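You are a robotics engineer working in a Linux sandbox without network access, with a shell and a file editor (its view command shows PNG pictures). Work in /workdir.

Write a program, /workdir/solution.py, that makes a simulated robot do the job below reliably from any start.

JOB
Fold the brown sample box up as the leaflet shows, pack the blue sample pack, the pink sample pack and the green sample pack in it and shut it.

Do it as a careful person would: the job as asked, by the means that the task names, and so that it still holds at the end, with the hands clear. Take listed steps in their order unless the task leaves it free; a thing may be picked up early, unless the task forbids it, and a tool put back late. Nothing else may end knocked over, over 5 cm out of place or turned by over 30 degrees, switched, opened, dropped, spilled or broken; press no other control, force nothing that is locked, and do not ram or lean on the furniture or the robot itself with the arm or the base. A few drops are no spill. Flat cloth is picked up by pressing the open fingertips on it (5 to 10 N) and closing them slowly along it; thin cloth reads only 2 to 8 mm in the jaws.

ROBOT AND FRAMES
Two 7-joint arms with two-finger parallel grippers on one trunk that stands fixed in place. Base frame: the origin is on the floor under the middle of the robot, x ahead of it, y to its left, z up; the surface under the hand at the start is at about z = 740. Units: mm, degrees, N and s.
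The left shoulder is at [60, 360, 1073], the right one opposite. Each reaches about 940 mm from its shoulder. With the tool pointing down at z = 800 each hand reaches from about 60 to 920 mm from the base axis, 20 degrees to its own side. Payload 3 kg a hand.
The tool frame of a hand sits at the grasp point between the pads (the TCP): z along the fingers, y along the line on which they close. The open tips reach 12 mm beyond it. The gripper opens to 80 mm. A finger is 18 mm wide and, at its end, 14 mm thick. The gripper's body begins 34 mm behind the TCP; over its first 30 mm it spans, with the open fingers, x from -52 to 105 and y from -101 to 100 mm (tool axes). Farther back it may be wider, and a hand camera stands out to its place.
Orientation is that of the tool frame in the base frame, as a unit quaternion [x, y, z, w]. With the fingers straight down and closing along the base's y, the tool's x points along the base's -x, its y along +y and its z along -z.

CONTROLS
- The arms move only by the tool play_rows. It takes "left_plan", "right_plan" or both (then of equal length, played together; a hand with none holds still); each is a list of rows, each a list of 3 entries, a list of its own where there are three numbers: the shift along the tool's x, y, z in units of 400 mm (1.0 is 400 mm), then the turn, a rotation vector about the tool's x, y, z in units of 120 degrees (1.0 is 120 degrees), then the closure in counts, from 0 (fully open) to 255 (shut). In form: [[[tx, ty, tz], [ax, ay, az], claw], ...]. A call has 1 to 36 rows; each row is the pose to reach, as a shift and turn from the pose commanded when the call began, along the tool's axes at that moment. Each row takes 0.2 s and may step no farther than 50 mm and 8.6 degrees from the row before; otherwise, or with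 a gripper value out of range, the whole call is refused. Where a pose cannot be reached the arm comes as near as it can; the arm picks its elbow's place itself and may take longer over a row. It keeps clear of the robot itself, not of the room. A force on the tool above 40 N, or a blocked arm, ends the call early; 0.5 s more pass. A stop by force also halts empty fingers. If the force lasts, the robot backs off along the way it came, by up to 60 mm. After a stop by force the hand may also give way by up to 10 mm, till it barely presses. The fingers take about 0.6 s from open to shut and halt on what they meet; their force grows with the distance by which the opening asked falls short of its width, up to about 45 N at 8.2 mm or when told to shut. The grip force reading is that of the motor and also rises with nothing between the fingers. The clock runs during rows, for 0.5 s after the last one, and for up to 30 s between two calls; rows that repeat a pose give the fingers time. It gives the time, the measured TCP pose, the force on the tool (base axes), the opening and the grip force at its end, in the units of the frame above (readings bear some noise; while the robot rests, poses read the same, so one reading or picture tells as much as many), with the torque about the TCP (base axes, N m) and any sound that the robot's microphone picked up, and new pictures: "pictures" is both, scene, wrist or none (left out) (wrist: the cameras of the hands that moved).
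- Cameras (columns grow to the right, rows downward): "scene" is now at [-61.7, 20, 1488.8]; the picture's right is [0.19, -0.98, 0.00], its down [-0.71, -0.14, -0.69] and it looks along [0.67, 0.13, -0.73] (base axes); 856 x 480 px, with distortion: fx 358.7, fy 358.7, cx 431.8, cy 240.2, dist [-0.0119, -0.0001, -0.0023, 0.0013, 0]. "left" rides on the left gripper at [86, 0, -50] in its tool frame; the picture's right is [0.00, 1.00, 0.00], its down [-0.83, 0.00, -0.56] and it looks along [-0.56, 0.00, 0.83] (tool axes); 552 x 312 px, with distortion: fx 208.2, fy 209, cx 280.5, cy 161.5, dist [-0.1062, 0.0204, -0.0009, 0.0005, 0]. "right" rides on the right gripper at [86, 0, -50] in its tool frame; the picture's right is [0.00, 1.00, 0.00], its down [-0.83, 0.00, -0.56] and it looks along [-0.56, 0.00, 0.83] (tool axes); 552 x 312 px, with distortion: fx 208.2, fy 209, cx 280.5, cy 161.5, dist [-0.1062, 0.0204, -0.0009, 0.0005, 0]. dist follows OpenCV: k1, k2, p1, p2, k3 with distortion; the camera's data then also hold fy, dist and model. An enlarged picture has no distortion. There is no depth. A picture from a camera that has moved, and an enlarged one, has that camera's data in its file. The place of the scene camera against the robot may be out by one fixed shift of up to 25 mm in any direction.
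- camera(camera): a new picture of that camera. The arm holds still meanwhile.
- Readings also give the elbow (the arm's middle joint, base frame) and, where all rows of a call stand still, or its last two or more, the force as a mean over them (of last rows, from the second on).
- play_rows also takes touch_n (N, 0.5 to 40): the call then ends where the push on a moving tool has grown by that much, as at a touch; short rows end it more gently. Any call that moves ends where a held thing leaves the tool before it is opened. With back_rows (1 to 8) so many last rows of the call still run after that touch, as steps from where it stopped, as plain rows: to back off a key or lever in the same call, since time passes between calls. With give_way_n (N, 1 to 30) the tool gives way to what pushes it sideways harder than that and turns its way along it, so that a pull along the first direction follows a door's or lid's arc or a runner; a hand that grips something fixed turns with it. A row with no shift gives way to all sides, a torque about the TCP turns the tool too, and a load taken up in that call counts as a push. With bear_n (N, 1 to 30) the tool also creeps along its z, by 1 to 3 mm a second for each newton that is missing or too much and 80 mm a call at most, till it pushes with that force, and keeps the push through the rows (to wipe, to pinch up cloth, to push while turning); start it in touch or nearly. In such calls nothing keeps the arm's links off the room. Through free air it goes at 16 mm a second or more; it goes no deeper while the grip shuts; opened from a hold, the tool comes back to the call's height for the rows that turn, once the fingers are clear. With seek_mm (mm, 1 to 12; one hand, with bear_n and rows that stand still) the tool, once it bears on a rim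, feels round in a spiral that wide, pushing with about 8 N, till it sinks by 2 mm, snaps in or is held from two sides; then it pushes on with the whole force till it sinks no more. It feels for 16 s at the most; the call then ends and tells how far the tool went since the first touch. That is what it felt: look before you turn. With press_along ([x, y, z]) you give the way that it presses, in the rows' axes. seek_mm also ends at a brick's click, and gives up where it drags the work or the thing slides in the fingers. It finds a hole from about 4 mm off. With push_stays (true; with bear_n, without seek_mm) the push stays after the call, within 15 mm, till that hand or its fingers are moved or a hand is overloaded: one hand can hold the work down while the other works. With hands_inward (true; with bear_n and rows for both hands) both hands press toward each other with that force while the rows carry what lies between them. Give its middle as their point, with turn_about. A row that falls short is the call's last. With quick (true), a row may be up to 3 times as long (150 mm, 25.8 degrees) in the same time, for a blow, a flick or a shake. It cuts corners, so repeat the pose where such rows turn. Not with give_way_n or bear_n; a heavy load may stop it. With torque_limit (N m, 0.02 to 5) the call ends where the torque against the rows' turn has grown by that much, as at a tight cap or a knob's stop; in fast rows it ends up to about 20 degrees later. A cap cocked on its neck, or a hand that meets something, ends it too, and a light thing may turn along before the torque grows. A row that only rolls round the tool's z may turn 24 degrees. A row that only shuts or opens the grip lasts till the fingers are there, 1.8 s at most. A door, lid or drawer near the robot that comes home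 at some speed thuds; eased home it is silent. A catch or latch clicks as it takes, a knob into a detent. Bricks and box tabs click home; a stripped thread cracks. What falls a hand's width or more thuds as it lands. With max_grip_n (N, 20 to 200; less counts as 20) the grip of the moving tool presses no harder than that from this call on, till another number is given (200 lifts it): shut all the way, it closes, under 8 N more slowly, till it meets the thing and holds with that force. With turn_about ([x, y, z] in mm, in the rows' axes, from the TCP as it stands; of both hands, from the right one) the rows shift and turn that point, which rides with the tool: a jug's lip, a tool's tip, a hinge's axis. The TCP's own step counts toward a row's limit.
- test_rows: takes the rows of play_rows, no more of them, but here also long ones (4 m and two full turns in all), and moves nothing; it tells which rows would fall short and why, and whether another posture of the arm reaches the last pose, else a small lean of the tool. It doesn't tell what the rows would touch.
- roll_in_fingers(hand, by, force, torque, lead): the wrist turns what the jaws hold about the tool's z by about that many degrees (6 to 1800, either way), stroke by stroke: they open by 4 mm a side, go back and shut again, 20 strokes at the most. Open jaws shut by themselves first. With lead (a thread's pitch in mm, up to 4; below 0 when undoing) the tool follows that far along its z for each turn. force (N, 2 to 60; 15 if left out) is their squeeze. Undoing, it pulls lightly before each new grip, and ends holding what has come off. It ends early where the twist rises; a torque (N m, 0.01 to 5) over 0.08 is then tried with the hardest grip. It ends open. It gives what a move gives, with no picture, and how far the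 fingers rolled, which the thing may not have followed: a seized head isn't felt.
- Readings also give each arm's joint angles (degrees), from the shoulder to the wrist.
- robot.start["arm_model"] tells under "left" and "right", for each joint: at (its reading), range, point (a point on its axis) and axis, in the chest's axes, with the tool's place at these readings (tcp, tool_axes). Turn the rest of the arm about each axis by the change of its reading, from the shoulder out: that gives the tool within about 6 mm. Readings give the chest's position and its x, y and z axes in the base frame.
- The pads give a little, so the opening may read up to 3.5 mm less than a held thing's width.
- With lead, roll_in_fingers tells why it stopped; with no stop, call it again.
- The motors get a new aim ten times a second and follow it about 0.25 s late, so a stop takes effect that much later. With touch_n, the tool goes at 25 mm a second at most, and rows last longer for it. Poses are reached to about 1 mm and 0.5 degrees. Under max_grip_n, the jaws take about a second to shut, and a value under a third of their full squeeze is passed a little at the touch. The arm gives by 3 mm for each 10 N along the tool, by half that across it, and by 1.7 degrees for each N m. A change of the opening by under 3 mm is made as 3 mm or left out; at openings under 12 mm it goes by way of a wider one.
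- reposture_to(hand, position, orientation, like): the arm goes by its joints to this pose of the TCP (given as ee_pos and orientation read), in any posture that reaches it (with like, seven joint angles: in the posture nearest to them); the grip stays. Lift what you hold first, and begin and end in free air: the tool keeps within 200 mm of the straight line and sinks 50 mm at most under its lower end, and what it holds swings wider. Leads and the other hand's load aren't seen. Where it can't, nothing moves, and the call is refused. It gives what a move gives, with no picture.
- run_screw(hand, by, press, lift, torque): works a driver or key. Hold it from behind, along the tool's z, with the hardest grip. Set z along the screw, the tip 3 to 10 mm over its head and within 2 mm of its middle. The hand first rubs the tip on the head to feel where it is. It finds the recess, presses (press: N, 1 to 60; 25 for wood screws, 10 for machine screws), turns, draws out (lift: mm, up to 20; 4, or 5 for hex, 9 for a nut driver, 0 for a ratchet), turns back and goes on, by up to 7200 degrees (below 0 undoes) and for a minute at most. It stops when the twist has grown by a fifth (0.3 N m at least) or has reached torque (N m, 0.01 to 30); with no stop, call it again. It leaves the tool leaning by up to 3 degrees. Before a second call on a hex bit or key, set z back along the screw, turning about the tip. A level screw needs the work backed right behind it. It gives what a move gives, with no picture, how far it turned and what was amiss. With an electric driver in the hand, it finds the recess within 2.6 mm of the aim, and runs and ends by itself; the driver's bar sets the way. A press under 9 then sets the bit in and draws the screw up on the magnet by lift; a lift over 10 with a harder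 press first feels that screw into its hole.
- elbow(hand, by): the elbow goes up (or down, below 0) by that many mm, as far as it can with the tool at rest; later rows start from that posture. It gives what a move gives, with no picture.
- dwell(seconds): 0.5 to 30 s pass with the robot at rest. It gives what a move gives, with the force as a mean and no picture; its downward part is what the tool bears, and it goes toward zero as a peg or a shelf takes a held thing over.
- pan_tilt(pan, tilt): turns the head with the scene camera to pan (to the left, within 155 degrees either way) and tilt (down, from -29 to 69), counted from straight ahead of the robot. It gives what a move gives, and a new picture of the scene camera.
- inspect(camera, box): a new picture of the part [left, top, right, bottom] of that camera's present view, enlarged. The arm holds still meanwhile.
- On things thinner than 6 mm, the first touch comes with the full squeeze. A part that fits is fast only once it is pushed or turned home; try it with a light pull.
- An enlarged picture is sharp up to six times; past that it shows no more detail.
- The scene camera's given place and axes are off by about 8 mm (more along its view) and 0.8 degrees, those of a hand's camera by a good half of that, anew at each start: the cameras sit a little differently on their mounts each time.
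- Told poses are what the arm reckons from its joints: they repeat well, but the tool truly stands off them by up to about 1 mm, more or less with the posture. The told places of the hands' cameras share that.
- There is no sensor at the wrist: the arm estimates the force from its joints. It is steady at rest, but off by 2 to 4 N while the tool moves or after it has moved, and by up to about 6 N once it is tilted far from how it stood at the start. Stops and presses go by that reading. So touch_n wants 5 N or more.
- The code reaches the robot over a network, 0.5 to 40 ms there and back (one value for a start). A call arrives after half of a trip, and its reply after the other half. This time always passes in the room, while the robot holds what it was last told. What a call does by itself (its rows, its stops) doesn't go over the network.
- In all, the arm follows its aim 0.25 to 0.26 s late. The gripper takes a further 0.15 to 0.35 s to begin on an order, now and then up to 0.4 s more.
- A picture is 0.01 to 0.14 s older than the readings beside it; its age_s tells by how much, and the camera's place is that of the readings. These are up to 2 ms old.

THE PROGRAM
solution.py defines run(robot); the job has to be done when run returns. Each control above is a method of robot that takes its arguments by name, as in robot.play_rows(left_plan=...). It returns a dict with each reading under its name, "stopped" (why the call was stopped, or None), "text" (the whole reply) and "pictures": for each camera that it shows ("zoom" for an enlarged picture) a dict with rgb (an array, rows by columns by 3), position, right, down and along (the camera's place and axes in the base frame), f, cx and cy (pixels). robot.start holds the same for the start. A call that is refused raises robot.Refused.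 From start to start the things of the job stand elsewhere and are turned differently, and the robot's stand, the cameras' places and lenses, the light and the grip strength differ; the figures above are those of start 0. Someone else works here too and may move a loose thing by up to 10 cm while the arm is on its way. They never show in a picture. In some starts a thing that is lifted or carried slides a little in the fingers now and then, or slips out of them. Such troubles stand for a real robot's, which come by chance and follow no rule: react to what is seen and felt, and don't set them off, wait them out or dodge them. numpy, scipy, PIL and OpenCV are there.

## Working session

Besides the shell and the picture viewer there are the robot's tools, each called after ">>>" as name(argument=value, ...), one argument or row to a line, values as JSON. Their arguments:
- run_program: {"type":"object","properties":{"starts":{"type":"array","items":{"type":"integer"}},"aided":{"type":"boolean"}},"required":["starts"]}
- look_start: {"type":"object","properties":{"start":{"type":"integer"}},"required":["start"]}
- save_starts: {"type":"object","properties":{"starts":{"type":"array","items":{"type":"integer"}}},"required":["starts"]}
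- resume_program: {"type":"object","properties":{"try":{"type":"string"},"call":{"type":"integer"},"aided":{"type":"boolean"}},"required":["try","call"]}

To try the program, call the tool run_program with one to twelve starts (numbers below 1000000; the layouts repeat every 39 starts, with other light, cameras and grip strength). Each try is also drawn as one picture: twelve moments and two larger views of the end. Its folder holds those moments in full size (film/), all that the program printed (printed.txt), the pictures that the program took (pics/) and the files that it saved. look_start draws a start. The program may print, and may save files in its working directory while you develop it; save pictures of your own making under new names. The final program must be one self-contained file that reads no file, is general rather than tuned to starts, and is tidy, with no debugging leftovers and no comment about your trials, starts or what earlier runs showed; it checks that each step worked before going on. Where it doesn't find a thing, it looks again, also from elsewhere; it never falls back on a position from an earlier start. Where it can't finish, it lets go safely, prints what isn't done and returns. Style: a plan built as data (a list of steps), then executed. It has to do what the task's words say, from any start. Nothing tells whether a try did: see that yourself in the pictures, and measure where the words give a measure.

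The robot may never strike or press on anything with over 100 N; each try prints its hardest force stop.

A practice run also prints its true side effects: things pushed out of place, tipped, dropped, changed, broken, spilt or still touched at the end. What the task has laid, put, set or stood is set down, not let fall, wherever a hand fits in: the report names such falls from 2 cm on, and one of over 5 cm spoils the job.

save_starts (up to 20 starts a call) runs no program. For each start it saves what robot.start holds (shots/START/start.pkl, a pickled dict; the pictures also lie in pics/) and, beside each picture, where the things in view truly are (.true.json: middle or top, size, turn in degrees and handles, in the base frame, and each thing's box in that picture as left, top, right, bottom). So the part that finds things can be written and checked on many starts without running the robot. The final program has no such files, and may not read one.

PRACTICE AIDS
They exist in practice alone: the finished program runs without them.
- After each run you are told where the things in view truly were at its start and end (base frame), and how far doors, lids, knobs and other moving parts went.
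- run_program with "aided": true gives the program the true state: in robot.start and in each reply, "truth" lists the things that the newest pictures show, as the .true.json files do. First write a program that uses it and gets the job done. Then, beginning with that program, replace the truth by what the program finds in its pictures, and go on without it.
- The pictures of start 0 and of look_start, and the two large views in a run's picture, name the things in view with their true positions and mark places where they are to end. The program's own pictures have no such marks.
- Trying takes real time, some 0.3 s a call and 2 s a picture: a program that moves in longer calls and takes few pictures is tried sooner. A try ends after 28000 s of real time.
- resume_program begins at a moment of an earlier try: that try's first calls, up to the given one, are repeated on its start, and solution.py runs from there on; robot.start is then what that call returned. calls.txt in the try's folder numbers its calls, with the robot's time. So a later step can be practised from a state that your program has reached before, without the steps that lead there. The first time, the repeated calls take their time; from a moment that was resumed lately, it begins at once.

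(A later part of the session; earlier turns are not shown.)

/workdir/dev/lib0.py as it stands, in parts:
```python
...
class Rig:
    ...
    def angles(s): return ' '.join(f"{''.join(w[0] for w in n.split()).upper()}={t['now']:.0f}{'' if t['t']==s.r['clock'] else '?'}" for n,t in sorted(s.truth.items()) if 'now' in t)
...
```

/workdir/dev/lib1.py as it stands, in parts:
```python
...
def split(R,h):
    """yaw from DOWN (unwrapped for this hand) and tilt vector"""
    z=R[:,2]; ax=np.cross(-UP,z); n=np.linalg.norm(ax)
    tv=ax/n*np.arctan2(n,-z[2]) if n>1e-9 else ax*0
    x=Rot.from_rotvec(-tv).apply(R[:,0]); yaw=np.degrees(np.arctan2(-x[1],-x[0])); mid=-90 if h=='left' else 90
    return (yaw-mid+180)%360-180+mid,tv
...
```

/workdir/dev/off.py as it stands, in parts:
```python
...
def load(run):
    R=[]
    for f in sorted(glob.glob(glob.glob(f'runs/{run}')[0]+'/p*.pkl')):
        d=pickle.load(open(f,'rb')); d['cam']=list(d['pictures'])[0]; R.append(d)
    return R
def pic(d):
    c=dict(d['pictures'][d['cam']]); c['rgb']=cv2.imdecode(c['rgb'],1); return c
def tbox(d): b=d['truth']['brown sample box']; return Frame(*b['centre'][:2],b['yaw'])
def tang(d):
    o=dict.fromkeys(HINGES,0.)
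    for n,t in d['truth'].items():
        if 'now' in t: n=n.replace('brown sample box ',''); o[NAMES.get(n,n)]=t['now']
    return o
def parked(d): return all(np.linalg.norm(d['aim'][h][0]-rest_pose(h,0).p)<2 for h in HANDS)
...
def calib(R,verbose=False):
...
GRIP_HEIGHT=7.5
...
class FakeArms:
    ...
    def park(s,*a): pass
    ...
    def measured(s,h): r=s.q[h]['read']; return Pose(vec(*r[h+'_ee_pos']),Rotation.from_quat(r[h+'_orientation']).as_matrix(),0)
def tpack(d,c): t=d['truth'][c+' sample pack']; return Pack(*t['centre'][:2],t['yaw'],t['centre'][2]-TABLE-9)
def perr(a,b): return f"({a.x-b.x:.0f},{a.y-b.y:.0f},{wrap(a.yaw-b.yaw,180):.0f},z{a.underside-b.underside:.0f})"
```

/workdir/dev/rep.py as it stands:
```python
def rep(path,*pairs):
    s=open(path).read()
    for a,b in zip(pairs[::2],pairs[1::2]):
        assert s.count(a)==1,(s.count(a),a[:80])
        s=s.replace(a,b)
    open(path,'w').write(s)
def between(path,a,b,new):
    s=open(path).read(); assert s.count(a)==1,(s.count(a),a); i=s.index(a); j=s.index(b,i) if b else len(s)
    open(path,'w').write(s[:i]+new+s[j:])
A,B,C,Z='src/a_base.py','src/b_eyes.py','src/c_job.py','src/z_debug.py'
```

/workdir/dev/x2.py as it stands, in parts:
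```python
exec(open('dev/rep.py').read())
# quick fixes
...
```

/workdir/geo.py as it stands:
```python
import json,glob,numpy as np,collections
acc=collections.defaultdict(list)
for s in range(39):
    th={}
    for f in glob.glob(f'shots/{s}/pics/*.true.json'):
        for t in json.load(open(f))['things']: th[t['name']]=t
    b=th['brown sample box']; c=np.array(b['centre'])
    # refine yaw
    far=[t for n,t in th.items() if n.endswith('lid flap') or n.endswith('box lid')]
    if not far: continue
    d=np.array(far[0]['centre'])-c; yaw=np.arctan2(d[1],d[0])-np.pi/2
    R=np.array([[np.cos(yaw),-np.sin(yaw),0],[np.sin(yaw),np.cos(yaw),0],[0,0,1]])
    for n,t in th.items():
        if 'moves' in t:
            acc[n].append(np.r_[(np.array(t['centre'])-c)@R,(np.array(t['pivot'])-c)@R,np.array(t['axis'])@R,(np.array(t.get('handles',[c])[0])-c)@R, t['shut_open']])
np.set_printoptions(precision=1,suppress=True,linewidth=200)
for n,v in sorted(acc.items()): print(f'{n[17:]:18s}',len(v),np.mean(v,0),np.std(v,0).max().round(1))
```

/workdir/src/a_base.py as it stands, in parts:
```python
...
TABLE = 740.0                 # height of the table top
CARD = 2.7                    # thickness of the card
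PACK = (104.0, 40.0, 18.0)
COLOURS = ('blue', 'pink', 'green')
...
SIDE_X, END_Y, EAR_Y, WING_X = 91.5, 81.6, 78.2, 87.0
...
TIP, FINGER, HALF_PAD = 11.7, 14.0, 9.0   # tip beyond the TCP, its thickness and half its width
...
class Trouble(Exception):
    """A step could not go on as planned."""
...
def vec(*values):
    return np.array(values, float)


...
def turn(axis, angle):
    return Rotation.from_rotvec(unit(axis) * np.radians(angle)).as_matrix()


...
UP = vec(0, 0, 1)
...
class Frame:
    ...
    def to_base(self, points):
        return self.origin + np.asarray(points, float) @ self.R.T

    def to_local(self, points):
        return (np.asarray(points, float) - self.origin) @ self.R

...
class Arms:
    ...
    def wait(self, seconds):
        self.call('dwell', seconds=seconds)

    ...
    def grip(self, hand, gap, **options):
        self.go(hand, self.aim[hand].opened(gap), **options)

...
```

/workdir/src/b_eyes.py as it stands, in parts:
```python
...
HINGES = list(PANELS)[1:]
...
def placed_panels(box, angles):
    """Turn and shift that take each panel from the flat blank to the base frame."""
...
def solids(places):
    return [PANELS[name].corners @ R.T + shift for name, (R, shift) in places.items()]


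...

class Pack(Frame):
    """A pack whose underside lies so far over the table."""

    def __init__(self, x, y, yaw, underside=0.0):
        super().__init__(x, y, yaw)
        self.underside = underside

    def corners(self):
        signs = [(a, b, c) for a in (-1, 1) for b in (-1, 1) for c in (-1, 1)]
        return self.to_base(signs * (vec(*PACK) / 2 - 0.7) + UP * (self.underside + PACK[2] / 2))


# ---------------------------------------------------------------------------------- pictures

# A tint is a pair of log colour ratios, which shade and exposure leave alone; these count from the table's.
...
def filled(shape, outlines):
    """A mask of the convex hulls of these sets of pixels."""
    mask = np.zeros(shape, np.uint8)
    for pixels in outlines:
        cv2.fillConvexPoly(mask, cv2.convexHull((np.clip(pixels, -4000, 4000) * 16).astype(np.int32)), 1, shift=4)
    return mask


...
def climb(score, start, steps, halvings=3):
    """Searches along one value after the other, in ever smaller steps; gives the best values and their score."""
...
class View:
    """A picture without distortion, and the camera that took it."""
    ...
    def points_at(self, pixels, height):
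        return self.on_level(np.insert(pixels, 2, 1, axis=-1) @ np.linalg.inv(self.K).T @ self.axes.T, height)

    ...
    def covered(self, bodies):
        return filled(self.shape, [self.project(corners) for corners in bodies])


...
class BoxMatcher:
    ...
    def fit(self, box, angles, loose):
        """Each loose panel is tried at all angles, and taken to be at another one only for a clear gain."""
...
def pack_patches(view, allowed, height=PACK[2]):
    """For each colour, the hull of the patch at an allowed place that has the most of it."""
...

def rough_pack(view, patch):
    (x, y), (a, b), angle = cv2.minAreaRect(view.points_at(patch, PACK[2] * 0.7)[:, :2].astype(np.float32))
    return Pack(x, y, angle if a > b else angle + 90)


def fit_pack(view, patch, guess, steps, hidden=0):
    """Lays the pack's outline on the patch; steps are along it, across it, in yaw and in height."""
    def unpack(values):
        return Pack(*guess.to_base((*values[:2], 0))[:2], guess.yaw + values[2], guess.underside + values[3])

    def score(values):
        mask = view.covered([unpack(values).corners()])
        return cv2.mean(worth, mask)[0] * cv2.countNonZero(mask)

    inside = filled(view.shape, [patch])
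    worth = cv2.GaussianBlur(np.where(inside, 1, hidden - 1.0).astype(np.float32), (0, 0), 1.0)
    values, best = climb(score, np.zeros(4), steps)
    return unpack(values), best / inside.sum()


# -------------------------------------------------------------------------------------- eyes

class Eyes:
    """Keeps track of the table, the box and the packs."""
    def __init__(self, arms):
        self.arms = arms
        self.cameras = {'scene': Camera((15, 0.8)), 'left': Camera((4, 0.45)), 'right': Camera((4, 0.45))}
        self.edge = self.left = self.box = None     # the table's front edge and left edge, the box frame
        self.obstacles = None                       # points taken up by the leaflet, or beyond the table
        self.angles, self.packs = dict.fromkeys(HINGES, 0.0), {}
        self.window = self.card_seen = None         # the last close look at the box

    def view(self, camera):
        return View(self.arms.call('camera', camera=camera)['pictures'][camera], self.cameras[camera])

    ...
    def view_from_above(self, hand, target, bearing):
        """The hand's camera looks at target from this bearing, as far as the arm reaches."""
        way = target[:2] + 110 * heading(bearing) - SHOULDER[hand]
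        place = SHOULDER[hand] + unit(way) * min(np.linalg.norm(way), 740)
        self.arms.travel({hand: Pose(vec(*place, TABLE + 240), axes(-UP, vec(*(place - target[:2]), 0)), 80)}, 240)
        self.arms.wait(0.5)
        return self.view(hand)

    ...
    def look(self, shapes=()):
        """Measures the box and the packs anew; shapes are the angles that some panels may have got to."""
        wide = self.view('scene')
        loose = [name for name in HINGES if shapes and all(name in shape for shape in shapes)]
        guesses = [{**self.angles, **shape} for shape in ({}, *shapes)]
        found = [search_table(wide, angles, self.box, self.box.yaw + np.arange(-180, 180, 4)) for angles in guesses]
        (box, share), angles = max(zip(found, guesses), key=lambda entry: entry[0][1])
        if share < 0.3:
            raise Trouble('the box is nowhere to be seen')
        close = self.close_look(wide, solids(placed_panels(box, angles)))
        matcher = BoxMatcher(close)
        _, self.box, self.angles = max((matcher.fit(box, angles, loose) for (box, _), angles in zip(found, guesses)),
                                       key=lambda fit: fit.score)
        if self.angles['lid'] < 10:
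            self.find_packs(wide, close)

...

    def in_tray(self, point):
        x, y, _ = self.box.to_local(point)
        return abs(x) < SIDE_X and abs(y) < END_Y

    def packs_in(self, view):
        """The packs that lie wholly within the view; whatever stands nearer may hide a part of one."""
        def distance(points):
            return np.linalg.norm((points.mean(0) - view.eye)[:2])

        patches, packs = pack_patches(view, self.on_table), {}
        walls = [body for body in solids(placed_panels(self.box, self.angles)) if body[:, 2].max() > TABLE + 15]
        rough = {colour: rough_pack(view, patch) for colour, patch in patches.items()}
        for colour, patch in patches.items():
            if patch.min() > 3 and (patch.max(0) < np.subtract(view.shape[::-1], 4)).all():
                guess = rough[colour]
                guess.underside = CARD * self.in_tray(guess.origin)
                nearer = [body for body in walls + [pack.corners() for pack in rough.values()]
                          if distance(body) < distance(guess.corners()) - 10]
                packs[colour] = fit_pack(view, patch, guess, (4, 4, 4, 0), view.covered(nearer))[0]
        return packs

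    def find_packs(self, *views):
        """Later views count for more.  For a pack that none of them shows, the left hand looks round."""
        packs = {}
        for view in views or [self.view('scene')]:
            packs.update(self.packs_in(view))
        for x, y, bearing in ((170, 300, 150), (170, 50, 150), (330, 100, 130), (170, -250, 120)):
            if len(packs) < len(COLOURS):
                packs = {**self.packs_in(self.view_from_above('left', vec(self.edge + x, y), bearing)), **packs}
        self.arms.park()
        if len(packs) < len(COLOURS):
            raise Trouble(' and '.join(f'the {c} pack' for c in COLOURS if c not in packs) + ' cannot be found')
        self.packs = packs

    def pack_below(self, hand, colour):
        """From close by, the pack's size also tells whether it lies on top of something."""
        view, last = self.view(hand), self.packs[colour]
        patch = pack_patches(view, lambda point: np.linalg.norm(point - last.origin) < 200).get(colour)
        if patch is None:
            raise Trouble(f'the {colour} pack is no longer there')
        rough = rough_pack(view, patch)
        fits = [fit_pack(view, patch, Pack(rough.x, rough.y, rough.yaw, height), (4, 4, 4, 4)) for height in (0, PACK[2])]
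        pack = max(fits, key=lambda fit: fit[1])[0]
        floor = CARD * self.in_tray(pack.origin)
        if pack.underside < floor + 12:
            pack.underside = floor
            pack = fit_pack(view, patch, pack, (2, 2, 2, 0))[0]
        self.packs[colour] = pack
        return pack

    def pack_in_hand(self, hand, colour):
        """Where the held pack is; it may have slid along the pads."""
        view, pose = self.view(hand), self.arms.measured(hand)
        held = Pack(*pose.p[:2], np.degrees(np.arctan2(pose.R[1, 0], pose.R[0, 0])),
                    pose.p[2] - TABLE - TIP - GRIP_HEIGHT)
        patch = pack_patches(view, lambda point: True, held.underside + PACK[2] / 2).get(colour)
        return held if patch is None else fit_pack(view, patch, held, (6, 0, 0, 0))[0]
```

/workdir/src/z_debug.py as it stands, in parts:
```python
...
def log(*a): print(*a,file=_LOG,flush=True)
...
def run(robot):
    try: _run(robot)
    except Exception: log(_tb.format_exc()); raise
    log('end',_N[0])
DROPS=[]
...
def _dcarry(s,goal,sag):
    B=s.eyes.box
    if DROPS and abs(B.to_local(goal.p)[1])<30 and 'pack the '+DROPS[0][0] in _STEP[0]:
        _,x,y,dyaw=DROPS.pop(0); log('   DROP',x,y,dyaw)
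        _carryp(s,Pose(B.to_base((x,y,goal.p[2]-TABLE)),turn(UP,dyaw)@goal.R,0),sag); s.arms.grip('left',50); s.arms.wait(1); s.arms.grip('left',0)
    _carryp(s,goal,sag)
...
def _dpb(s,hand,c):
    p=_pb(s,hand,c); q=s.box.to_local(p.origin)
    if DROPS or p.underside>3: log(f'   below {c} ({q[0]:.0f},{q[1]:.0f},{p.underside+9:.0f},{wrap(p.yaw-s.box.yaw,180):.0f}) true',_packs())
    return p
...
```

View /workdir/m.png

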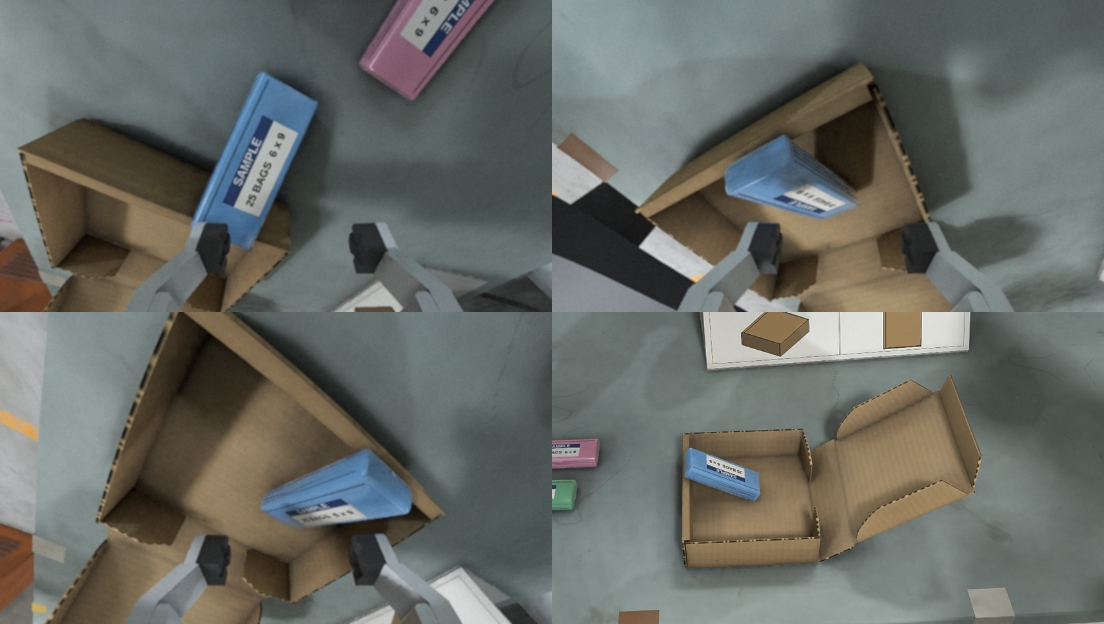

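```bash
cd /workdir && cat > dev/x3.py <<'EOF'
exec(open('dev/rep.py').read())
between(B,"class Pack(Frame):","# ---------------------------------------------------------------------------------- pictures",'''class Pack(Frame):
    """A pack with the middle of its underside so far over the table, and one end raised by pitch."""

    def __init__(self, x, y, yaw, underside=0.0, pitch=0.0):
        super().__init__(x, y, yaw)
        self.underside, self.pitch = underside, pitch

    def corners(self):
        signs = [(a, b, c) for a in (-1, 1) for b in (-1, 1) for c in (-1, 1)]
        corners = signs * (vec(*PACK) / 2 - 0.7) @ turn((0, 1, 0), self.pitch)
        return self.to_base(corners + UP * (self.underside + PACK[2] / 2))


''')
rep(B,"def rough_pack(view, patch):","def rough_pack(view, patch, underside=0):",
"view.points_at(patch, PACK[2] * 0.7)[:, :2].astype(np.float32))\n    return Pack(x, y, angle if a > b else angle + 90)",
"view.points_at(patch, underside + 13)[:, :2].astype(np.float32))\n    return Pack(x, y, angle if a > b else angle + 90, underside)",
"steps are along it, across it, in yaw and in height.","steps are along it, across it, in yaw, in height and in pitch.",
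"return Pack(*guess.to_base((*values[:2], 0))[:2], guess.yaw + values[2], guess.underside + values[3])",
"return Pack(*guess.to_base((*values[:2], 0))[:2], *values[2:])",
"climb(score, np.zeros(4), steps)","climb(score, (0, 0, guess.yaw, guess.underside, guess.pitch), steps)",
"(4, 4, 4, 0), view.covered","(4, 4, 4, 0, 0), view.covered","(4, 4, 4, 4))","(4, 4, 4, 4, 0))","(2, 2, 2, 0))","(2, 2, 2, 0, 0))","(6, 0, 0, 0))","(6, 0, 0, 0, 0))")
EOF
python3 dev/x3.py; cat > dev/e33.py <<'EOF'
exec(open('/workdir/dev/off.py').read())
def go(run,cal,sel):
    R=load(run); cams,b,_=calib(load(cal))
    for d in R:
        if d['cam']=='left' and d['step']!='start' and d['read']['left_grip_width']>50 and sel(d):
            v=View(pic(d),cams['left']); tcp=vec(*d['read']['left_ee_pos'])
            c=min((c for c in COLOURS if c+' sample pack' in d['truth']),key=lambda c:np.linalg.norm((tpack(d,c).origin-tcp)[:2])); T=tpack(d,c)
            patch=pack_patches(v,lambda p:np.linalg.norm(p-T.origin)<200).get(c)
            if patch is None: print('none'); continue
            t=time.time()
            f0=fit_pack(v,patch,rough_pack(v,patch),(4,4,4,0,0))
            f1=max((fit_pack(v,patch,rough_pack(v,patch,h),(4,4,4,4,0)) for h in (0,18)),key=lambda f:f[1])
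            r=rough_pack(v,patch,25)
            F=sorted((fit_pack(v,patch,Pack(r.x,r.y,r.yaw+a,25,29),(4,4,4,4,4)) for a in range(0,360,60)),key=lambda f:-f[1])
            print(run[-6:],d['n'],c[0],f"h{T.underside:.0f} t{d['truth'][c+' sample pack'].get('tilt',0)}",*[f"| {f[1]:.3f} {perr(f[0],T)} p{f[0].pitch:.0f}" for f in (f0,f1,F[0],F[1])],f'{time.time()-t:.1f}s',flush=True)
go('072_start42','071_start42',lambda d:d['n']<126)
go('071_start66','071_start66',lambda d:True)
EOF
python3 dev/e33.py
```

```text
tart42 6 b h0 t0 | 0.930 (-1,1,-0,z0) p0 | 0.932 (-1,1,-0,z1) p0 | 0.953 (-1,2,0,z4) p6 | 0.953 (-1,1,0,z3) p-5 0.1s
tart42 8 b h0 t0 | 0.943 (-1,0,0,z0) p0 | 0.945 (-1,1,-0,z0) p0 | 0.962 (-1,1,0,z2) p4 | 0.960 (-1,1,0,z2) p3 0.2s
tart42 24 b h24 t29 | 0.646 (-1,-6,-2,z-24) p0 | 0.862 (-3,1,1,z10) p0 | 0.924 (-2,1,1,z5) p-15 | 0.923 (-2,-0,1,z2) p-20 0.2s
tart42 26 b h24 t29 | 0.677 (-2,-5,-1,z-24) p0 | 0.902 (-2,3,2,z14) p0 | 0.934 (-1,2,-0,z6) p-13 | 0.928 (-1,1,0,z3) p18 0.1s
tart42 28 b h24 t29 | 0.648 (-1,-6,-1,z-24) p0 | 0.866 (-2,5,2,z16) p0 | 0.935 (-1,2,1,z5) p16 | 0.934 (-1,1,-0,z4) p-19 0.2s
tart42 45 b h0 t0 | 0.930 (-1,-0,-1,z0) p0 | 0.931 (-1,0,-1,z0) p0 | 0.956 (-1,2,-0,z5) p6 | 0.955 (-1,2,-1,z6) p7 0.1s
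tart42 47 b h0 t0 | 0.938 (-1,-0,0,z0) p0 | 0.941 (-1,1,-0,z2) p0 | 0.962 (-1,1,-0,z2) p4 | 0.961 (-1,1,0,z2) p4 0.2s
tart42 78 b h3 t0 | 0.937 (-0,-5,-0,z-3) p0 | 0.940 (-0,-5,0,z-2) p0 | 0.955 (-0,-4,1,z0) p4 | 0.955 (-0,-4,1,z1) p6 0.1s
tart42 80 b h3 t0 | 0.940 (0,-6,0,z-3) p0 | 0.947 (-0,-5,0,z-1) p0 | 0.960 (-0,-4,0,z0) p4 | 0.960 (-0,-4,0,z0) p-4 0.2s
tart42 96 b h0 t0 | 0.933 (-1,1,-1,z0) p0 | 0.933 (-1,1,-0,z1) p0 | 0.956 (-1,3,0,z4) p6 | 0.955 (-1,2,0,z3) p5 0.2s
tart42 98 b h0 t0 | 0.940 (-1,2,-1,z0) p0 | 0.940 (-1,2,-1,z0) p0 | 0.961 (-1,2,-0,z2) p4 | 0.960 (-1,2,-0,z2) p4 0.2s
tart42 114 b h28 t30 | 0.568 (-26,-8,40,z-28) p0 | 0.642 (-36,-12,40,z-38) p0 | 0.897 (-23,20,-77,z-1) p36 | 0.895 (-23,21,-77,z-0) p36 0.2s
tart42 116 b h28 t30 | 0.725 (29,-1,-50,z-28) p0 | 0.729 (26,1,-50,z-26) p0 | 0.905 (2,-1,2,z-3) p32 | 0.893 (-0,1,7,z-1) p37 0.2s
tart42 118 b h28 t30 | 0.731 (-36,0,42,z-28) p0 | 0.731 (-36,0,42,z-28) p0 | 0.885 (-8,1,-13,z-4) p34 | 0.884 (-9,1,-13,z-4) p34 0.1s
tart42 120 b h28 t30 | 0.717 (29,-2,-54,z-28) p0 | 0.717 (29,-2,-54,z-28) p0 | 0.889 (4,-1,1,z-5) p32 | 0.861 (-2,2,12,z1) p37 0.2s
tart42 122 b h28 t30 | 0.734 (-35,1,38,z-28) p0 | 0.734 (-35,1,38,z-28) p0 | 0.885 (-9,0,-13,z-4) p32 | 0.884 (-9,1,-16,z-3) p33 0.1s
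tart42 124 b h28 t30 | 0.713 (32,-1,-55,z-28) p0 | 0.713 (32,-1,-55,z-28) p0 | 0.878 (2,-0,4,z-3) p33 | 0.858 (-1,2,11,z1) p35 0.2s
tart66 27 g h0 t0 | 0.933 (-1,1,0,z0) p0 | 0.936 (-1,2,0,z2) p0 | 0.960 (0,1,0,z4) p6 | 0.959 (-0,1,0,z3) p6 0.2s
tart66 29 g h0 t0 | 0.944 (-1,1,0,z0) p0 | 0.947 (-0,1,-0,z3) p0 | 0.965 (-0,1,0,z3) p4 | 0.963 (-1,1,0,z2) p3 0.2s
tart66 44 b h0 t0 | 0.932 (-0,-1,-0,z0) p0 | 0.939 (-1,-0,-0,z3) p0 | 0.959 (-0,0,-0,z4) p5 | 0.958 (-1,0,-0,z4) p5 0.1s
tart66 46 b h0 t0 | 0.941 (-0,-1,-1,z0) p0 | 0.945 (-0,-0,-1,z2) p0 | 0.963 (-0,0,-0,z3) p4 | 0.963 (-0,0,-0,z3) p-4 0.2s
tart66 60 p h0 t0 | 0.927 (-0,0,1,z0) p0 | 0.942 (1,0,1,z4) p0 | 0.955 (2,0,1,z6) p4 | 0.954 (1,0,0,z5) p4 0.2s
tart66 62 p h0 t0 | 0.934 (-0,0,0,z0) p0 | 0.952 (1,0,0,z4) p0 | 0.961 (1,0,0,z4) p3 | 0.960 (0,0,0,z4) p2 0.2s
tart66 319 b h0 t0 | 0.923 (-0,-0,0,z0) p0 | 0.932 (-0,0,-0,z4) p0 | 0.954 (-1,1,0,z6) p6 | 0.953 (-0,1,1,z6) p6 0.1s
tart66 321 b h0 t0 | 0.934 (-0,-0,0,z0) p0 | 0.944 (-1,0,0,z3) p0 | 0.959 (-0,0,0,z3) p3 | 0.958 (-1,0,0,z3) p3 0.2s
tart66 337 p h0 t0 | 0.923 (-0,-0,-0,z0) p0 | 0.938 (-0,1,-0,z4) p0 | 0.956 (-0,1,-0,z6) p5 | 0.955 (-0,1,-0,z6) p5 0.2s
tart66 339 p h0 t0 | 0.933 (-0,-1,-0,z0) p0 | 0.950 (-0,0,-0,z4) p0 | 0.963 (-0,0,-0,z4) p3 | 0.962 (-0,0,-0,z4) p4 0.2s
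tart66 363 g h0 t0 | 0.929 (-0,-1,1,z0) p0 | 0.934 (-1,-1,0,z2) p0 | 0.957 (-1,0,1,z6) p6 | 0.957 (-1,-0,1,z6) p6 0.2s
tart66 365 g h0 t0 | 0.933 (-0,-1,-0,z0) p0 | 0.943 (-0,-0,-0,z3) p0 | 0.966 (-0,-0,-0,z4) p4 | 0.966 (-0,-0,-0,z4) p-4 0.2s
```

```bash
cd /workdir && cat > dev/x4.py <<'EOF'
exec(open('dev/rep.py').read())
between(B,"def rough_pack(view","# -------------------------------------------------------------------------------------- eyes",'''def rough_pack(view, patch, underside=0):
    (x, y), (a, b), angle = cv2.minAreaRect(view.points_at(patch, underside + 13)[:, :2].astype(np.float32))
    return Pack(x, y, angle if a > b else angle + 90, underside)


class Sighting:
    """A pack's patch in a view; hidden marks where something nearer may cover more of it."""

    def __init__(self, view, patch, hidden=0):
        inside = filled(view.shape, [patch])
        self.view, self.area = view, inside.sum()
        self.worth = cv2.GaussianBlur(np.where(inside, 1, hidden - 1.0).astype(np.float32), (0, 0), 1.0)

    def score(self, pack):
        mask = self.view.covered([pack.corners()])
        return cv2.mean(self.worth, mask)[0] * cv2.countNonZero(mask) / self.area


def fit_pack(sightings, guess, steps):
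    """Lays the pack's outline on its patches; steps are along it, across it, in yaw, in height and in pitch."""
    def unpack(values):
        return Pack(*guess.to_base((*values[:2], 0))[:2], *values[2:])

    values, score = climb(lambda v: np.mean([sighting.score(unpack(v)) for sighting in sightings]),
                          (0, 0, guess.yaw, guess.underside, guess.pitch), steps)
    return unpack(values), score


''')
between(B,"    def packs_in(self, view):",None,'''    def packs_in(self, view):
        """The packs that lie wholly within the view, taken to lie flat, each with its sighting."""
        def distance(points):
            return np.linalg.norm((points.mean(0) - view.eye)[:2])

        patches, found = pack_patches(view, self.on_table), {}
        walls = [body for body in solids(placed_panels(self.box, self.angles)) if body[:, 2].max() > TABLE + 15]
        rough = {colour: self.lying_flat(view, patch) for colour, patch in patches.items()}
        for colour, patch in patches.items():
            if patch.min() > 3 and (patch.max(0) < np.subtract(view.shape[::-1], 4)).all():
                nearer = [body for body in walls + [pack.corners() for pack in rough.values()]
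                          if distance(body) < distance(rough[colour].corners()) - 10]
                sighting = Sighting(view, patch, view.covered(nearer))
                found[colour] = fit_pack([sighting], rough[colour], (4, 4, 4, 0, 0))[0], sighting
        return found

    def find_packs(self, *views):
        """Later views count for more.  For a pack that none of them shows, the left hand looks round."""
        found = {}
        for view in views:
            found.update(self.packs_in(view))
        for x, y, bearing in ((170, 300, 150), (170, 50, 150), (330, 100, 130), (170, -250, 120)):
            if len(found) < len(COLOURS):
                found = {**self.packs_in(self.view_from_above('left', vec(self.edge + x, y), bearing)), **found}
        self.arms.park()
        if len(found) < len(COLOURS):
            raise Trouble(' and '.join(f'the {c} pack' for c in COLOURS if c not in found) + ' cannot be found')
        for colour in COLOURS:
            self.packs[colour], self.sightings[colour] = found[colour]

    def pack_below(self, hand, colour):
        """A pack whose outline is not that of a flat one leans on something; the earlier view then helps."""
        view, last = self.view(hand), self.packs[colour]
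        patch = pack_patches(view, lambda point: np.linalg.norm(point - last.origin) < 200).get(colour)
        if patch is None:
            raise Trouble(f'the {colour} pack is no longer there')
        sighting, start = Sighting(view, patch), rough_pack(view, patch, 25)
        pack, score = fit_pack([sighting], self.lying_flat(view, patch), (4, 4, 4, 0, 0))
        if score < 0.86:
            both = [sighting, self.sightings[colour]]
            fits = [fit_pack(both, Pack(start.x, start.y, yaw, 25, 25), (4,) * 5) for yaw in range(0, 360, 45)]
            raised, better = max(fits, key=lambda fit: fit[1])
            if better > score and raised.underside > pack.underside + 5:
                pack = raised
        self.packs[colour] = pack
        return pack

    def pack_in_hand(self, hand, colour):
        """Where the held pack is; it may have slid along the pads."""
        view, pose = self.view(hand), self.arms.measured(hand)
        held = Pack(*pose.p[:2], np.degrees(np.arctan2(pose.R[1, 0], pose.R[0, 0])), pose.p[2] - TABLE - TIP - GRIP_HEIGHT)
        patch = pack_patches(view, lambda point: True, held.underside + PACK[2] / 2).get(colour)
        if patch is None or self.packs[colour].pitch:
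            return held
        return fit_pack([Sighting(view, patch)], held, (6, 0, 0, 0, 0))[0]
''')
rep(B,'''    def in_tray(self, point):
        x, y, _ = self.box.to_local(point)
        return abs(x) < SIDE_X and abs(y) < END_Y
''','''    def lying_flat(self, view, patch):
        x, y, _ = self.box.to_local(rough_pack(view, patch).origin)
        return rough_pack(view, patch, CARD * (abs(x) < SIDE_X and abs(y) < END_Y))
''',
"        self.angles, self.packs = dict.fromkeys(HINGES, 0.0), {}\n","        self.angles, self.packs, self.sightings = dict.fromkeys(HINGES, 0.0), {}, {}\n")
EOF
python3 dev/x4.py; cat > dev/e33.py <<'EOF'
exec(open('/workdir/dev/off.py').read())
def go(run,cal,sel):
    R=load(run); cams,b,_=calib(load(cal)); E=Eyes(FakeArms()); E.cameras=cams
    h=[l for l in open(f'runs/{run}/log.txt') if l.startswith('edge')][0].split(); E.edge,E.left=float(h[1]),float(h[3])
    for i,d in enumerate(R):
        if d['cam']=='zoom' and parked(d): last=(R[i-1],d)
        if d['cam']=='left' and d['step']!='start' and d['read']['left_grip_width']>50 and sel(d):
            E.box,E.angles=tbox(last[1]),tang(last[1]); E.find_packs(*[View(pic(x),cams['scene']) for x in last])
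            tcp=vec(*d['read']['left_ee_pos']); E.arms.q['left']=d
            c=min((c for c in COLOURS if c+' sample pack' in d['truth']),key=lambda c:np.linalg.norm((tpack(d,c).origin-tcp)[:2])); T=tpack(d,c)
            t=time.time(); p0=E.packs[c]; p=E.pack_below('left',c)
            print(run[-6:],d['n'],c[0],f"h{T.underside:.0f} t{d['truth'][c+' sample pack'].get('tilt',0)}",perr(p0,T),perr(p,T),f'p{p.pitch:.0f} {time.time()-t:.1f}s',flush=True)
go(sys.argv[1],sys.argv[2],lambda d:d['n']<int(sys.argv[3]))
EOF
python3 dev/e33.py 072_start42 071_start42 140
```

```text
tart42 6 b h0 t0 (1,1,-1,z0) (-1,1,-0,z0) p0 0.0s
tart42 8 b h0 t0 (1,1,-1,z0) (-1,0,0,z0) p0 0.0s
tart42 24 b h24 t29 (25,-1,30,z-24) (-2,0,-0,z1) p28 0.6s
tart42 26 b h24 t29 (25,-1,30,z-24) (-1,0,-0,z0) p-28 0.5s
tart42 28 b h24 t29 (25,-1,30,z-24) (-1,0,0,z0) p-28 0.5s
tart42 45 b h0 t0 (3,1,1,z0) (-1,-0,-1,z0) p0 0.0s
tart42 47 b h0 t0 (3,1,1,z0) (-1,-0,0,z0) p0 0.0s
tart42 78 b h3 t0 (1,-3,1,z-0) (-0,-4,1,z-0) p0 0.0s
tart42 80 b h3 t0 (1,-3,1,z-0) (-0,-5,0,z-0) p0 0.0s
tart42 96 b h0 t0 (1,2,-2,z0) (-1,1,-1,z0) p0 0.0s
tart42 98 b h0 t0 (1,2,-2,z0) (-1,2,-1,z0) p0 0.0s
tart42 114 b h28 t30 (26,2,-28,z-25) (1,1,0,z-1) p-32 0.4s
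tart42 116 b h28 t30 (26,2,-28,z-25) (1,-0,4,z-1) p33 0.6s
tart42 118 b h28 t30 (26,2,-28,z-25) (0,0,0,z-0) p-32 0.4s
tart42 120 b h28 t30 (26,2,-28,z-25) (6,-1,4,z-7) p33 0.6s
tart42 122 b h28 t30 (26,2,-28,z-25) (-0,0,-2,z0) p-31 0.4s
tart42 124 b h28 t30 (26,2,-28,z-25) (4,-1,4,z-4) p33 0.6s
tart42 132 b h28 t30 (25,1,-28,z-25) (0,1,1,z-1) p32 0.5s
tart42 134 b h28 t30 (25,1,-28,z-25) (2,-1,4,z-3) p33 0.5s
tart42 136 b h28 t30 (25,1,-28,z-25) (-0,1,-1,z-1) p31 0.4s
tart42 138 b h28 t30 (25,1,-28,z-25) (6,-1,4,z-7) p33 0.6s
```

```bash
cd /workdir && python3 - <<'EOF'
exec(open('dev/rep.py').read())
rep(B,"""        loose = [name for name in HINGES if shapes and all(name in shape for shape in shapes)]
""","""        loose = [name for name in HINGES if shapes and all(name in shape for shape in shapes)]
        if self.angles['back wall'] > 10 and not loose:
            loose = ['back wall']      # it sags under the lid's weight
""")
rep(Z,"s.arms.wait(1); s.arms.grip('left',0)","s.arms.wait(1); s.arms.go('left',s.arms.aim['left'].raised(30)); s.arms.grip('left',0); raise Trouble('dropped')",
"    if DROPS or p.underside>3:","    if p.underside>3:")
EOF
./mr 071_start42 278 'pack the blue' "UNTIL='shut'; DROPS=[('blue',-30,-70,5),('blue',-33,-50,0),('blue',-50,-20,30),('pink',10,-85,15),('pink',5,-40,10),('pink',-20,-10,5),('green',20,-60,10),('green',15,-20,5),('green',-20,0,25)]"
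```

```text
state of call 278
```

>>> resume_program(
  try="071_start42",
  call=278,
  aided=true,
)

```text
start 42: the program ran to its end; ended at 1249 s after 495 calls; force stops 0; side effects: none; picture: runs/073_start42/film.png
truly, at the start (base frame, mm): brown sample box middle [628.0, -247.0, 741.0], turned 162.0 degrees; blue sample pack middle [483.0, 98.0, 749.0], turned 145.0 degrees; brown sample box inside top [627.0, -248.0, 743.0], turned 162.0 degrees; pink sample pack middle [651.0, 172.0, 749.0], turned -127.0 degrees; green sample pack middle [713.0, 68.0, 749.0], turned -165.0 degrees; brown sample box right side middle [518.0, -210.0, 741.0], turned to 0.0 degrees (shut 90.0, open 0.0); brown sample box right back ear middle [485.0, -310.0, 741.0], turned to 0.0 degrees (shut 90.0, open 0.0); brown sample box right front ear middle [552.0, -108.0, 741.0], turned to -0.0 degrees (shut 90.0, open 0.0); brown sample box back wall middle [594.0, -347.0, 741.0], turned to -0.0 degrees (shut 90.0, open 0.0); brown sample box front wall middle [661.0, -146.0, 741.0], turned to -0.0 degrees (shut 90.0, open 0.0); brown sample box wall top middle [670.0, -120.0, 741.0], turned to -0.0 degrees (shut 90.0, open 0.0); brown sample box inner wall middle [678.0, -95.0, 741.0], turned to 0.0 degrees (shut 90.0, open 0.0); brown sample box right lid wing middle [461.0, -412.0, 741.0], turned to 0.0 degrees (shut 90.0, open 0.0); brown sample box left side middle [737.0, -283.0, 741.0], turned to 0.0 degrees (shut 90.0, open 0.0); brown sample box lid middle [562.0, -442.0, 741.0], turned to 0.0 degrees (shut 90.0, open 0.0); brown sample box left back ear middle [704.0, -383.0, 741.0], turned to 0.0 degrees (shut 90.0, open 0.0)
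truly, at the end (base frame, mm): brown sample box middle [571.0, -39.0, 741.0], turned 180.0 degrees; blue sample pack middle [606.0, -42.0, 752.0], turned 90.0 degrees; brown sample box inside top [571.0, -41.0, 743.0], turned 180.0 degrees; pink sample pack middle [589.0, -31.0, 770.0], turned -84.0 degrees; green sample pack middle [600.0, 238.0, 749.0], turned -92.0 degrees; brown sample box lid flap middle [570.0, -290.0, 871.0], turned to 52.7 degrees (shut 90.0, open 0.0); brown sample box right lid wing middle [483.0, -217.0, 827.0], turned to 90.2 degrees (shut 90.0, open 0.0); brown sample box lid middle [570.0, -225.0, 810.0], turned to -0.8 degrees (shut 90.0, open 0.0); brown sample box left lid wing middle [657.0, -217.0, 827.0], turned to 91.6 degrees (shut 90.0, open 0.0); brown sample box back wall middle [570.0, -141.0, 755.0], turned to 33.6 degrees (shut 90.0, open 0.0); brown sample box right back ear middle [505.0, -118.0, 766.0], turned to 88.0 degrees (shut 90.0, open 0.0); brown sample box left back ear middle [635.0, -118.0, 766.0], turned to 87.4 degrees (shut 90.0, open 0.0)
truly, parts that move: brown sample box right side turns from 90 (shut) to 0 (open) degrees: 0 at the start, 0 to 89.1 on the way, 88.9 at the end; brown sample box right back ear turns from 90 (shut) to 0 (open) degrees: 0 at the start, 0 to 88.2 on the way, 88 at the end; brown sample box right front ear turns from 90 (shut) to 0 (open) degrees: -0 at the start, -0 to -0 on the way, -0 at the end; brown sample box back wall turns from 90 (shut) to 0 (open) degrees: -0 at the start, -0 to 37.6 on the way, 33.6 at the end; brown sample box front wall turns from 90 (shut) to 0 (open) degrees: -0 at the start, -0 to 89.4 on the way, 89.4 at the end; brown sample box wall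 top turns from 90 (shut) to 0 (open) degrees: -0 at the start, -0 to 84.7 on the way, 84.7 at the end; brown sample box inner wall turns from 90 (shut) to 0 (open) degrees: 0 at the start, 0 to 94.4 on the way, 94.4 at the end; brown sample box right lid wing turns from 90 (shut) to 0 (open) degrees: 0 at the start, 0 to 90.3 on the way, 90.2 at the end
pack the blue pack: dropped
pack the blue pack: dropped
pack the blue pack: dropped
take the blue pack out again: the fingers met something beside the blue pack
take the blue pack out again: the fingers met something beside the blue pack
take the blue pack out again: the fingers met something beside the blue pack
take the blue pack out again: the fingers met something beside the blue pack
pack the blue pack: the fingers met something beside the blue pack
take the blue pack out again: the fingers met something beside the blue pack
take the blue pack out again: the fingers met something beside the blue pack
take the blue pack out again: the fingers met something beside the blue pack
take the blue pack out again: the fingers met something beside the blue pack
pack the blue pack: the fingers met something beside the blue pack
take the blue pack out again: the fingers met something beside the blue pack
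take the blue pack out again: the fingers met something beside the blue pack
take the blue pack out again: the fingers met something beside the blue pack
take the blue pack out again: the fingers met something beside the blue pack
pack the blue pack: the fingers met something beside the blue pack
take the blue pack out again: the fingers met something beside the blue pack
take the blue pack out again: the fingers met something beside the blue pack
take the blue pack out again: the fingers met something beside the blue pack
pack the pink pack: dropped
pack the pink pack: dropped
pack the pink pack: dropped
the blue pack cannot be found
Not done: pack the pink pack; make room for the green pack; pack the green pack; leave room for the wings; shut the lid
```

```bash
cd /workdir && ./P "" 90 | sed -E 's/box\([0-9,-]+\)//; s/err\([0-9,.-]+\)//' | grep -v TROUBLE.dropped
```

```text
edge 390 left 352 station 570 -40  b(155,-238,9,-87) p(-84,-263,9,-87) g(-8,-283,9,-89)  NS+89 FS+89 NFE+90 FFE+90 FW+89
4 t549 pack the blue pack 
 DROP -30 -70 5
22 t575 NEED# take the blue pack out again <-   NFE+90 FFE+90 b(-34,-28,36,-90,t28) p(-84,-263,9,-87) g(-8,-283,9,-89)
 below blue (-34,-28,36,-89) true b(-34,-28,36,-90,t28) p(-84,-263,9,-87) g(-8,-283,9,-89)
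 below blue (-33,-27,35,-88) true b(-34,-28,36,-90,t28) p(-84,-263,9,-87) g(-8,-283,9,-89)
 below blue (-35,-28,34,-86) true b(-34,-28,36,-90,t28) p(-84,-263,9,-87) g(-8,-283,9,-89)
 ok  b(67,-276,9,-87) p(-84,-263,9,-87) g(-8,-283,9,-89)  NFE+90
41 t605 pack the blue pack #2 <-   NFE+90 b(67,-276,9,-87) p(-84,-263,9,-87) g(-8,-283,9,-89)
 DROP -33 -50 0
59 t632 NEED# take the blue pack out again <-   NFE+90 b(-33,-40,39,-90,t33) p(-84,-263,9,-87) g(-8,-283,9,-89)
 below blue (-33,-41,38,-90) true b(-33,-40,39,-90,t33) p(-84,-263,9,-87) g(-8,-283,9,-89)
 below blue (-34,-41,38,-87) true b(-33,-40,39,-90,t33) p(-84,-263,9,-87) g(-8,-283,9,-89)
 below blue (-35,-41,36,-85) true b(-33,-40,39,-90,t33) p(-84,-263,9,-87) g(-8,-283,9,-89)
 ok  b(61,-278,9,-88) p(-89,-261,9,-88) g(-13,-283,9,-90)  NFE+90
80 t662 pack the blue pack #3 <-   NFE+90 b(61,-278,9,-88) p(-89,-261,9,-88) g(-13,-283,9,-90)
 DROP -50 -20 30
98 t688 NEED# take the blue pack out again <-   NFE+90 b(-49,-16,12,-65) p(-83,-263,9,-87) g(-7,-283,9,-89)
 TROUBLE the fingers met something beside the blue pack
124 t724 NEED# take the blue pack out again #2 <-   NFE+90 b(-36,-13,12,-65) p(-83,-262,9,-87) g(-7,-282,9,-89)
 TROUBLE the fingers met something beside the blue pack
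136 t741 NEED# take the blue pack out again #3 <-   NFE+90 b(-35,-13,12,-66) p(-82,-262,9,-87) g(-6,-282,9,-89)
 TROUBLE the fingers met something beside the blue pack
148 t757 NEED# take the blue pack out again #4 <-   NFE+90 b(-35,-14,12,-66) p(-80,-262,9,-87) g(-4,-282,9,-89)
 TROUBLE the fingers met something beside the blue pack
 FAILED  b(-35,-13,12,-65) p(-75,-262,9,-86) g(2,-281,9,-88)  NFE+90
160 t773 pack the blue pack #4 <-   NFE+90 b(-35,-13,12,-65) p(-75,-262,9,-86) g(2,-281,9,-88)
 TROUBLE the fingers met something beside the blue pack
172 t789 NEED# take the blue pack out again <-   NFE+90 b(-36,-14,12,-66) p(-75,-262,9,-86) g(2,-281,9,-88)
 TROUBLE the fingers met something beside the blue pack
184 t805 NEED# take the blue pack out again #2 <-   NFE+90 b(-36,-14,12,-66) p(-74,-262,9,-86) g(3,-281,9,-88)
 TROUBLE the fingers met something beside the blue pack
196 t821 NEED# take the blue pack out again #3 <-   NFE+90 b(-35,-13,12,-66) p(-73,-262,9,-86) g(4,-280,9,-88)
 TROUBLE the fingers met something beside the blue pack
208 t837 NEED# take the blue pack out again #4 <-   NFE+90 b(-36,-13,12,-65) p(-67,-262,9,-85) g(9,-279,9,-87)
 TROUBLE the fingers met something beside the blue pack
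 FAILED  b(-35,-13,12,-66) p(-66,-262,9,-85) g(10,-279,9,-87)  NFE+90
220 t853 pack the blue pack #5 <-   NFE+90 b(-35,-13,12,-66) p(-66,-262,9,-85) g(10,-279,9,-87)
 TROUBLE the fingers met something beside the blue pack
232 t869 NEED# take the blue pack out again <-   NFE+90 b(-36,-13,12,-66) p(-66,-262,9,-85) g(10,-279,9,-87)
 TROUBLE the fingers met something beside the blue pack
244 t885 NEED# take the blue pack out again #2 <-   NFE+90 b(-35,-13,12,-66) p(-65,-262,9,-85) g(11,-279,9,-87)
 TROUBLE the fingers met something beside the blue pack
256 t902 NEED# take the blue pack out again #3 <-   NFE+90 b(-36,-13,12,-66) p(-64,-262,9,-85) g(12,-279,9,-87)
 TROUBLE the fingers met something beside the blue pack
268 t918 NEED# take the blue pack out again #4 <-   NFE+90 b(-36,-13,12,-66) p(-64,-262,9,-85) g(12,-279,9,-87)
 TROUBLE the fingers met something beside the blue pack
 FAILED  b(-36,-14,12,-65) p(-59,-263,9,-84) g(18,-279,9,-86)  NFE+90
280 t935 pack the blue pack #6 <-   NFE+90 b(-36,-14,12,-65) p(-59,-263,9,-84) g(18,-279,9,-86)
 TROUBLE the fingers met something beside the blue pack
292 t951 NEED# put the tray back <-   NFE+90
 ok   NFE+90
302 t967 NEED# take the blue pack out again <-   NFE+90 b(-35,-14,12,-65) p(-105,-253,9,-90) g(-30,-277,9,88)
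 TROUBLE the fingers met something beside the blue pack
314 t984 NEED# take the blue pack out again #2 <-   NFE+90 b(-36,-14,12,-65) p(-105,-253,9,-90) g(-30,-277,9,88)
 TROUBLE the fingers met something beside the blue pack
326 t1000 NEED# take the blue pack out again #3 <-   NFE+90 b(-35,-14,12,-65) p(-104,-253,9,-90) g(-29,-277,9,88)
 TROUBLE the fingers met something beside the blue pack
338 t1017 NEED# take the blue pack out again #4 <-   NFE+90 b(-35,-14,12,-65) p(-104,-253,9,-90) g(-29,-277,9,88)
 ok  b(77,-266,9,-90) p(-104,-253,9,-90) g(-29,-277,9,88)  NFE+90
356 t1043 pack the blue pack #7 <-   NFE+90 b(77,-266,9,-90) p(-104,-253,9,-90) g(-29,-277,9,88)
 ok  b(-35,3,12,-90) p(-104,-253,9,-90) g(-29,-277,9,88)  NFE+90
374 t1070 pack the pink pack 
 DROP 10 -85 15
392 t1096 NEED# take the pink pack out again <-   NFE+90 b(-35,3,12,-90) p(12,-127,34,-90,t31) g(-29,-277,9,88)
 below pink (13,-129,36,90) true b(-35,3,12,-90) p(12,-127,34,-90,t31) g(-29,-277,9,88)
 below pink (13,-129,35,-90) true b(-35,3,12,-90) p(12,-127,34,-90,t31) g(-29,-277,9,88)
 below pink (12,-129,34,-90) true b(-35,3,12,-90) p(12,-127,34,-90,t31) g(-29,-277,9,88)
 ok  b(-35,3,12,-90) p(-104,-254,9,-90) g(-29,-277,9,88)  NFE+90
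413 t1127 pack the pink pack #2 <-   NFE+90 b(-35,3,12,-90) p(-104,-254,9,-90) g(-29,-277,9,88)
 DROP 5 -40 10
431 t1155 NEED# take the pink pack out again <-   NFE+90 b(-35,3,12,-90) p(19,-17,12,-81) g(-29,-277,9,88)
 ok  b(-35,3,12,-90) p(106,-253,9,-90) g(-29,-277,9,88)  NFE+90
463 t1200 pack the pink pack #3 <-   NFE+90 b(-35,3,12,-90) p(106,-253,9,-90) g(-29,-277,9,88)
 DROP -20 -10 5
 FAILED with the blue pack cannot be found
end 495
```

```bash
cd /workdir && sed -E 's/ (NS|FS|NFE|FFE|NBE|FBE|WT|IW|NW|FW|F|BW)[0-9]+//g' runs/073_start42/log.txt | awk '$1>=124 && $1<=160 || $1>=338 && $1<=348' | cut -c1-130 | grep -v "^   [^ ]" | head -50; grep -n "finger\|gripper" dev/*.py geo.py | grep -i "profile\|thick" | head
```

```text
124 t724 NEED# take the blue pack out again #2 <- box(578,-43,177) err(0.8,-1.4,-0.2) NFE+90 b(-36,-13,12,-65) p(-83,-262,9,-87) g
      125 L[-36.9 -14.0 91.7] f[-0.1 -0.0 -0.2] w59.7 g0 box(578,-43,177)
      127 L[-35.9 -10.8 67.3] f[0.2 0.3 -0.3] w59.7 g0 box(578,-43,177)
      129 L[-35.2 -10.6 39.9] f[0.7 -0.5 -0.9] w62.3 g0 box(578,-43,177)
      130 L[-36.4 -11.6 27.2] f[-0.5 -0.3 -0.8] w62.3 g0 box(579,-43,177)
      131 L[-35.4 -11.2 87.2] f[0.0 -0.6 -0.6] w62.3 g0 box(579,-43,177)
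      132 L[139.2 -537.5 190.6] f[0.2 0.4 -0.4] w62.3 g0 box(579,-43,177)
136 t741 NEED# take the blue pack out again #3 <- box(579,-43,177) err(-0.2,-1.8,-0.4) NFE+90 b(-35,-13,12,-66) p(-82,-262,9,-87) 
      137 L[-38.2 -14.3 92.1] f[0.9 0.4 0.0] w59.7 g0 box(579,-43,177)
      139 L[-36.2 -11.6 66.0] f[0.1 0.7 -0.9] w59.7 g0 box(579,-43,177)
      141 L[-37.2 -11.9 40.2] f[1.5 -0.3 0.0] w62.3 g0 box(579,-43,177)
      142 L[-38.4 -12.0 27.6] f[2.4 0.5 1.3] w62.3 g0 box(581,-43,177)
      143 L[-37.4 -12.4 87.0] f[-0.5 -0.9 -2.1] w62.3 g0 box(581,-43,177)
      144 L[140.6 -538.1 190.0] f[0.8 -0.2 0.9] w62.3 g0 box(581,-43,177)
148 t757 NEED# take the blue pack out again #4 <- box(581,-43,177) err(-0.1,-1.0,-0.9) NFE+90 b(-35,-14,12,-66) p(-80,-262,9,-87) 
      149 L[-37.3 -14.7 91.2] f[1.3 -1.0 -1.5] w59.7 g0 box(581,-43,177)
      151 L[-35.8 -11.3 66.6] f[0.4 -1.1 -0.4] w59.7 g0 box(581,-43,177)
      153 L[-35.9 -11.7 39.0] f[0.1 -0.9 -1.5] w62.3 g0 box(581,-43,177)
      154 L[-36.6 -11.0 27.0] f[1.9 -1.2 -0.6] w62.3 g0 box(582,-42,176)
      155 L[-35.6 -11.7 87.6] f[0.7 -0.9 -1.0] w62.3 g0 box(582,-42,176)
      156 L[148.2 -535.5 190.8] f[-0.2 -0.2 -0.7] w62.3 g0 box(582,-42,176)
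160 t773 pack the blue pack #4 <- box(582,-42,176) err(-0.4,-2.0,-0.3) NFE+90 b(-35,-13,12,-65) p(-75,-262,9,-86) g(2,-281,9,-88)
338 t1017 NEED# take the blue pack out again #4 <- box(571,-39,180) err(-0.2,-1.4,-0.3) NFE+90 b(-35,-14,12,-65) p(-104,-253,9,-90
      339 L[-36.7 -14.0 91.7] f[0.4 -1.3 -1.2] w59.7 g0 box(571,-39,180)
      341 L[-35.0 -11.6 67.2] f[0.3 -0.2 -0.7] w59.7 g0 box(571,-39,180)
      343 L[-34.8 -11.5 40.3] f[0.5 -0.1 0.1] w62.3 g0 box(571,-39,180)
      344 L[-35.5 -11.1 21.8] f[0.3 0.3 -2.2] w62.3 g0 box(571,-39,180)
      345 L[-34.7 -11.3 21.6] f[-0.6 -0.1 -2.0] w39.9 g20 box(571,-39,180)
      346 L[77.6 -266.4 47.8] f[0.1 0.7 -1.2] w40.3 g22 box(571,-39,180)
      348 L[77.7 -264.5 47.8] f[0.5 -0.4 -1.4] w40.3 g21 box(571,-39,180)
```

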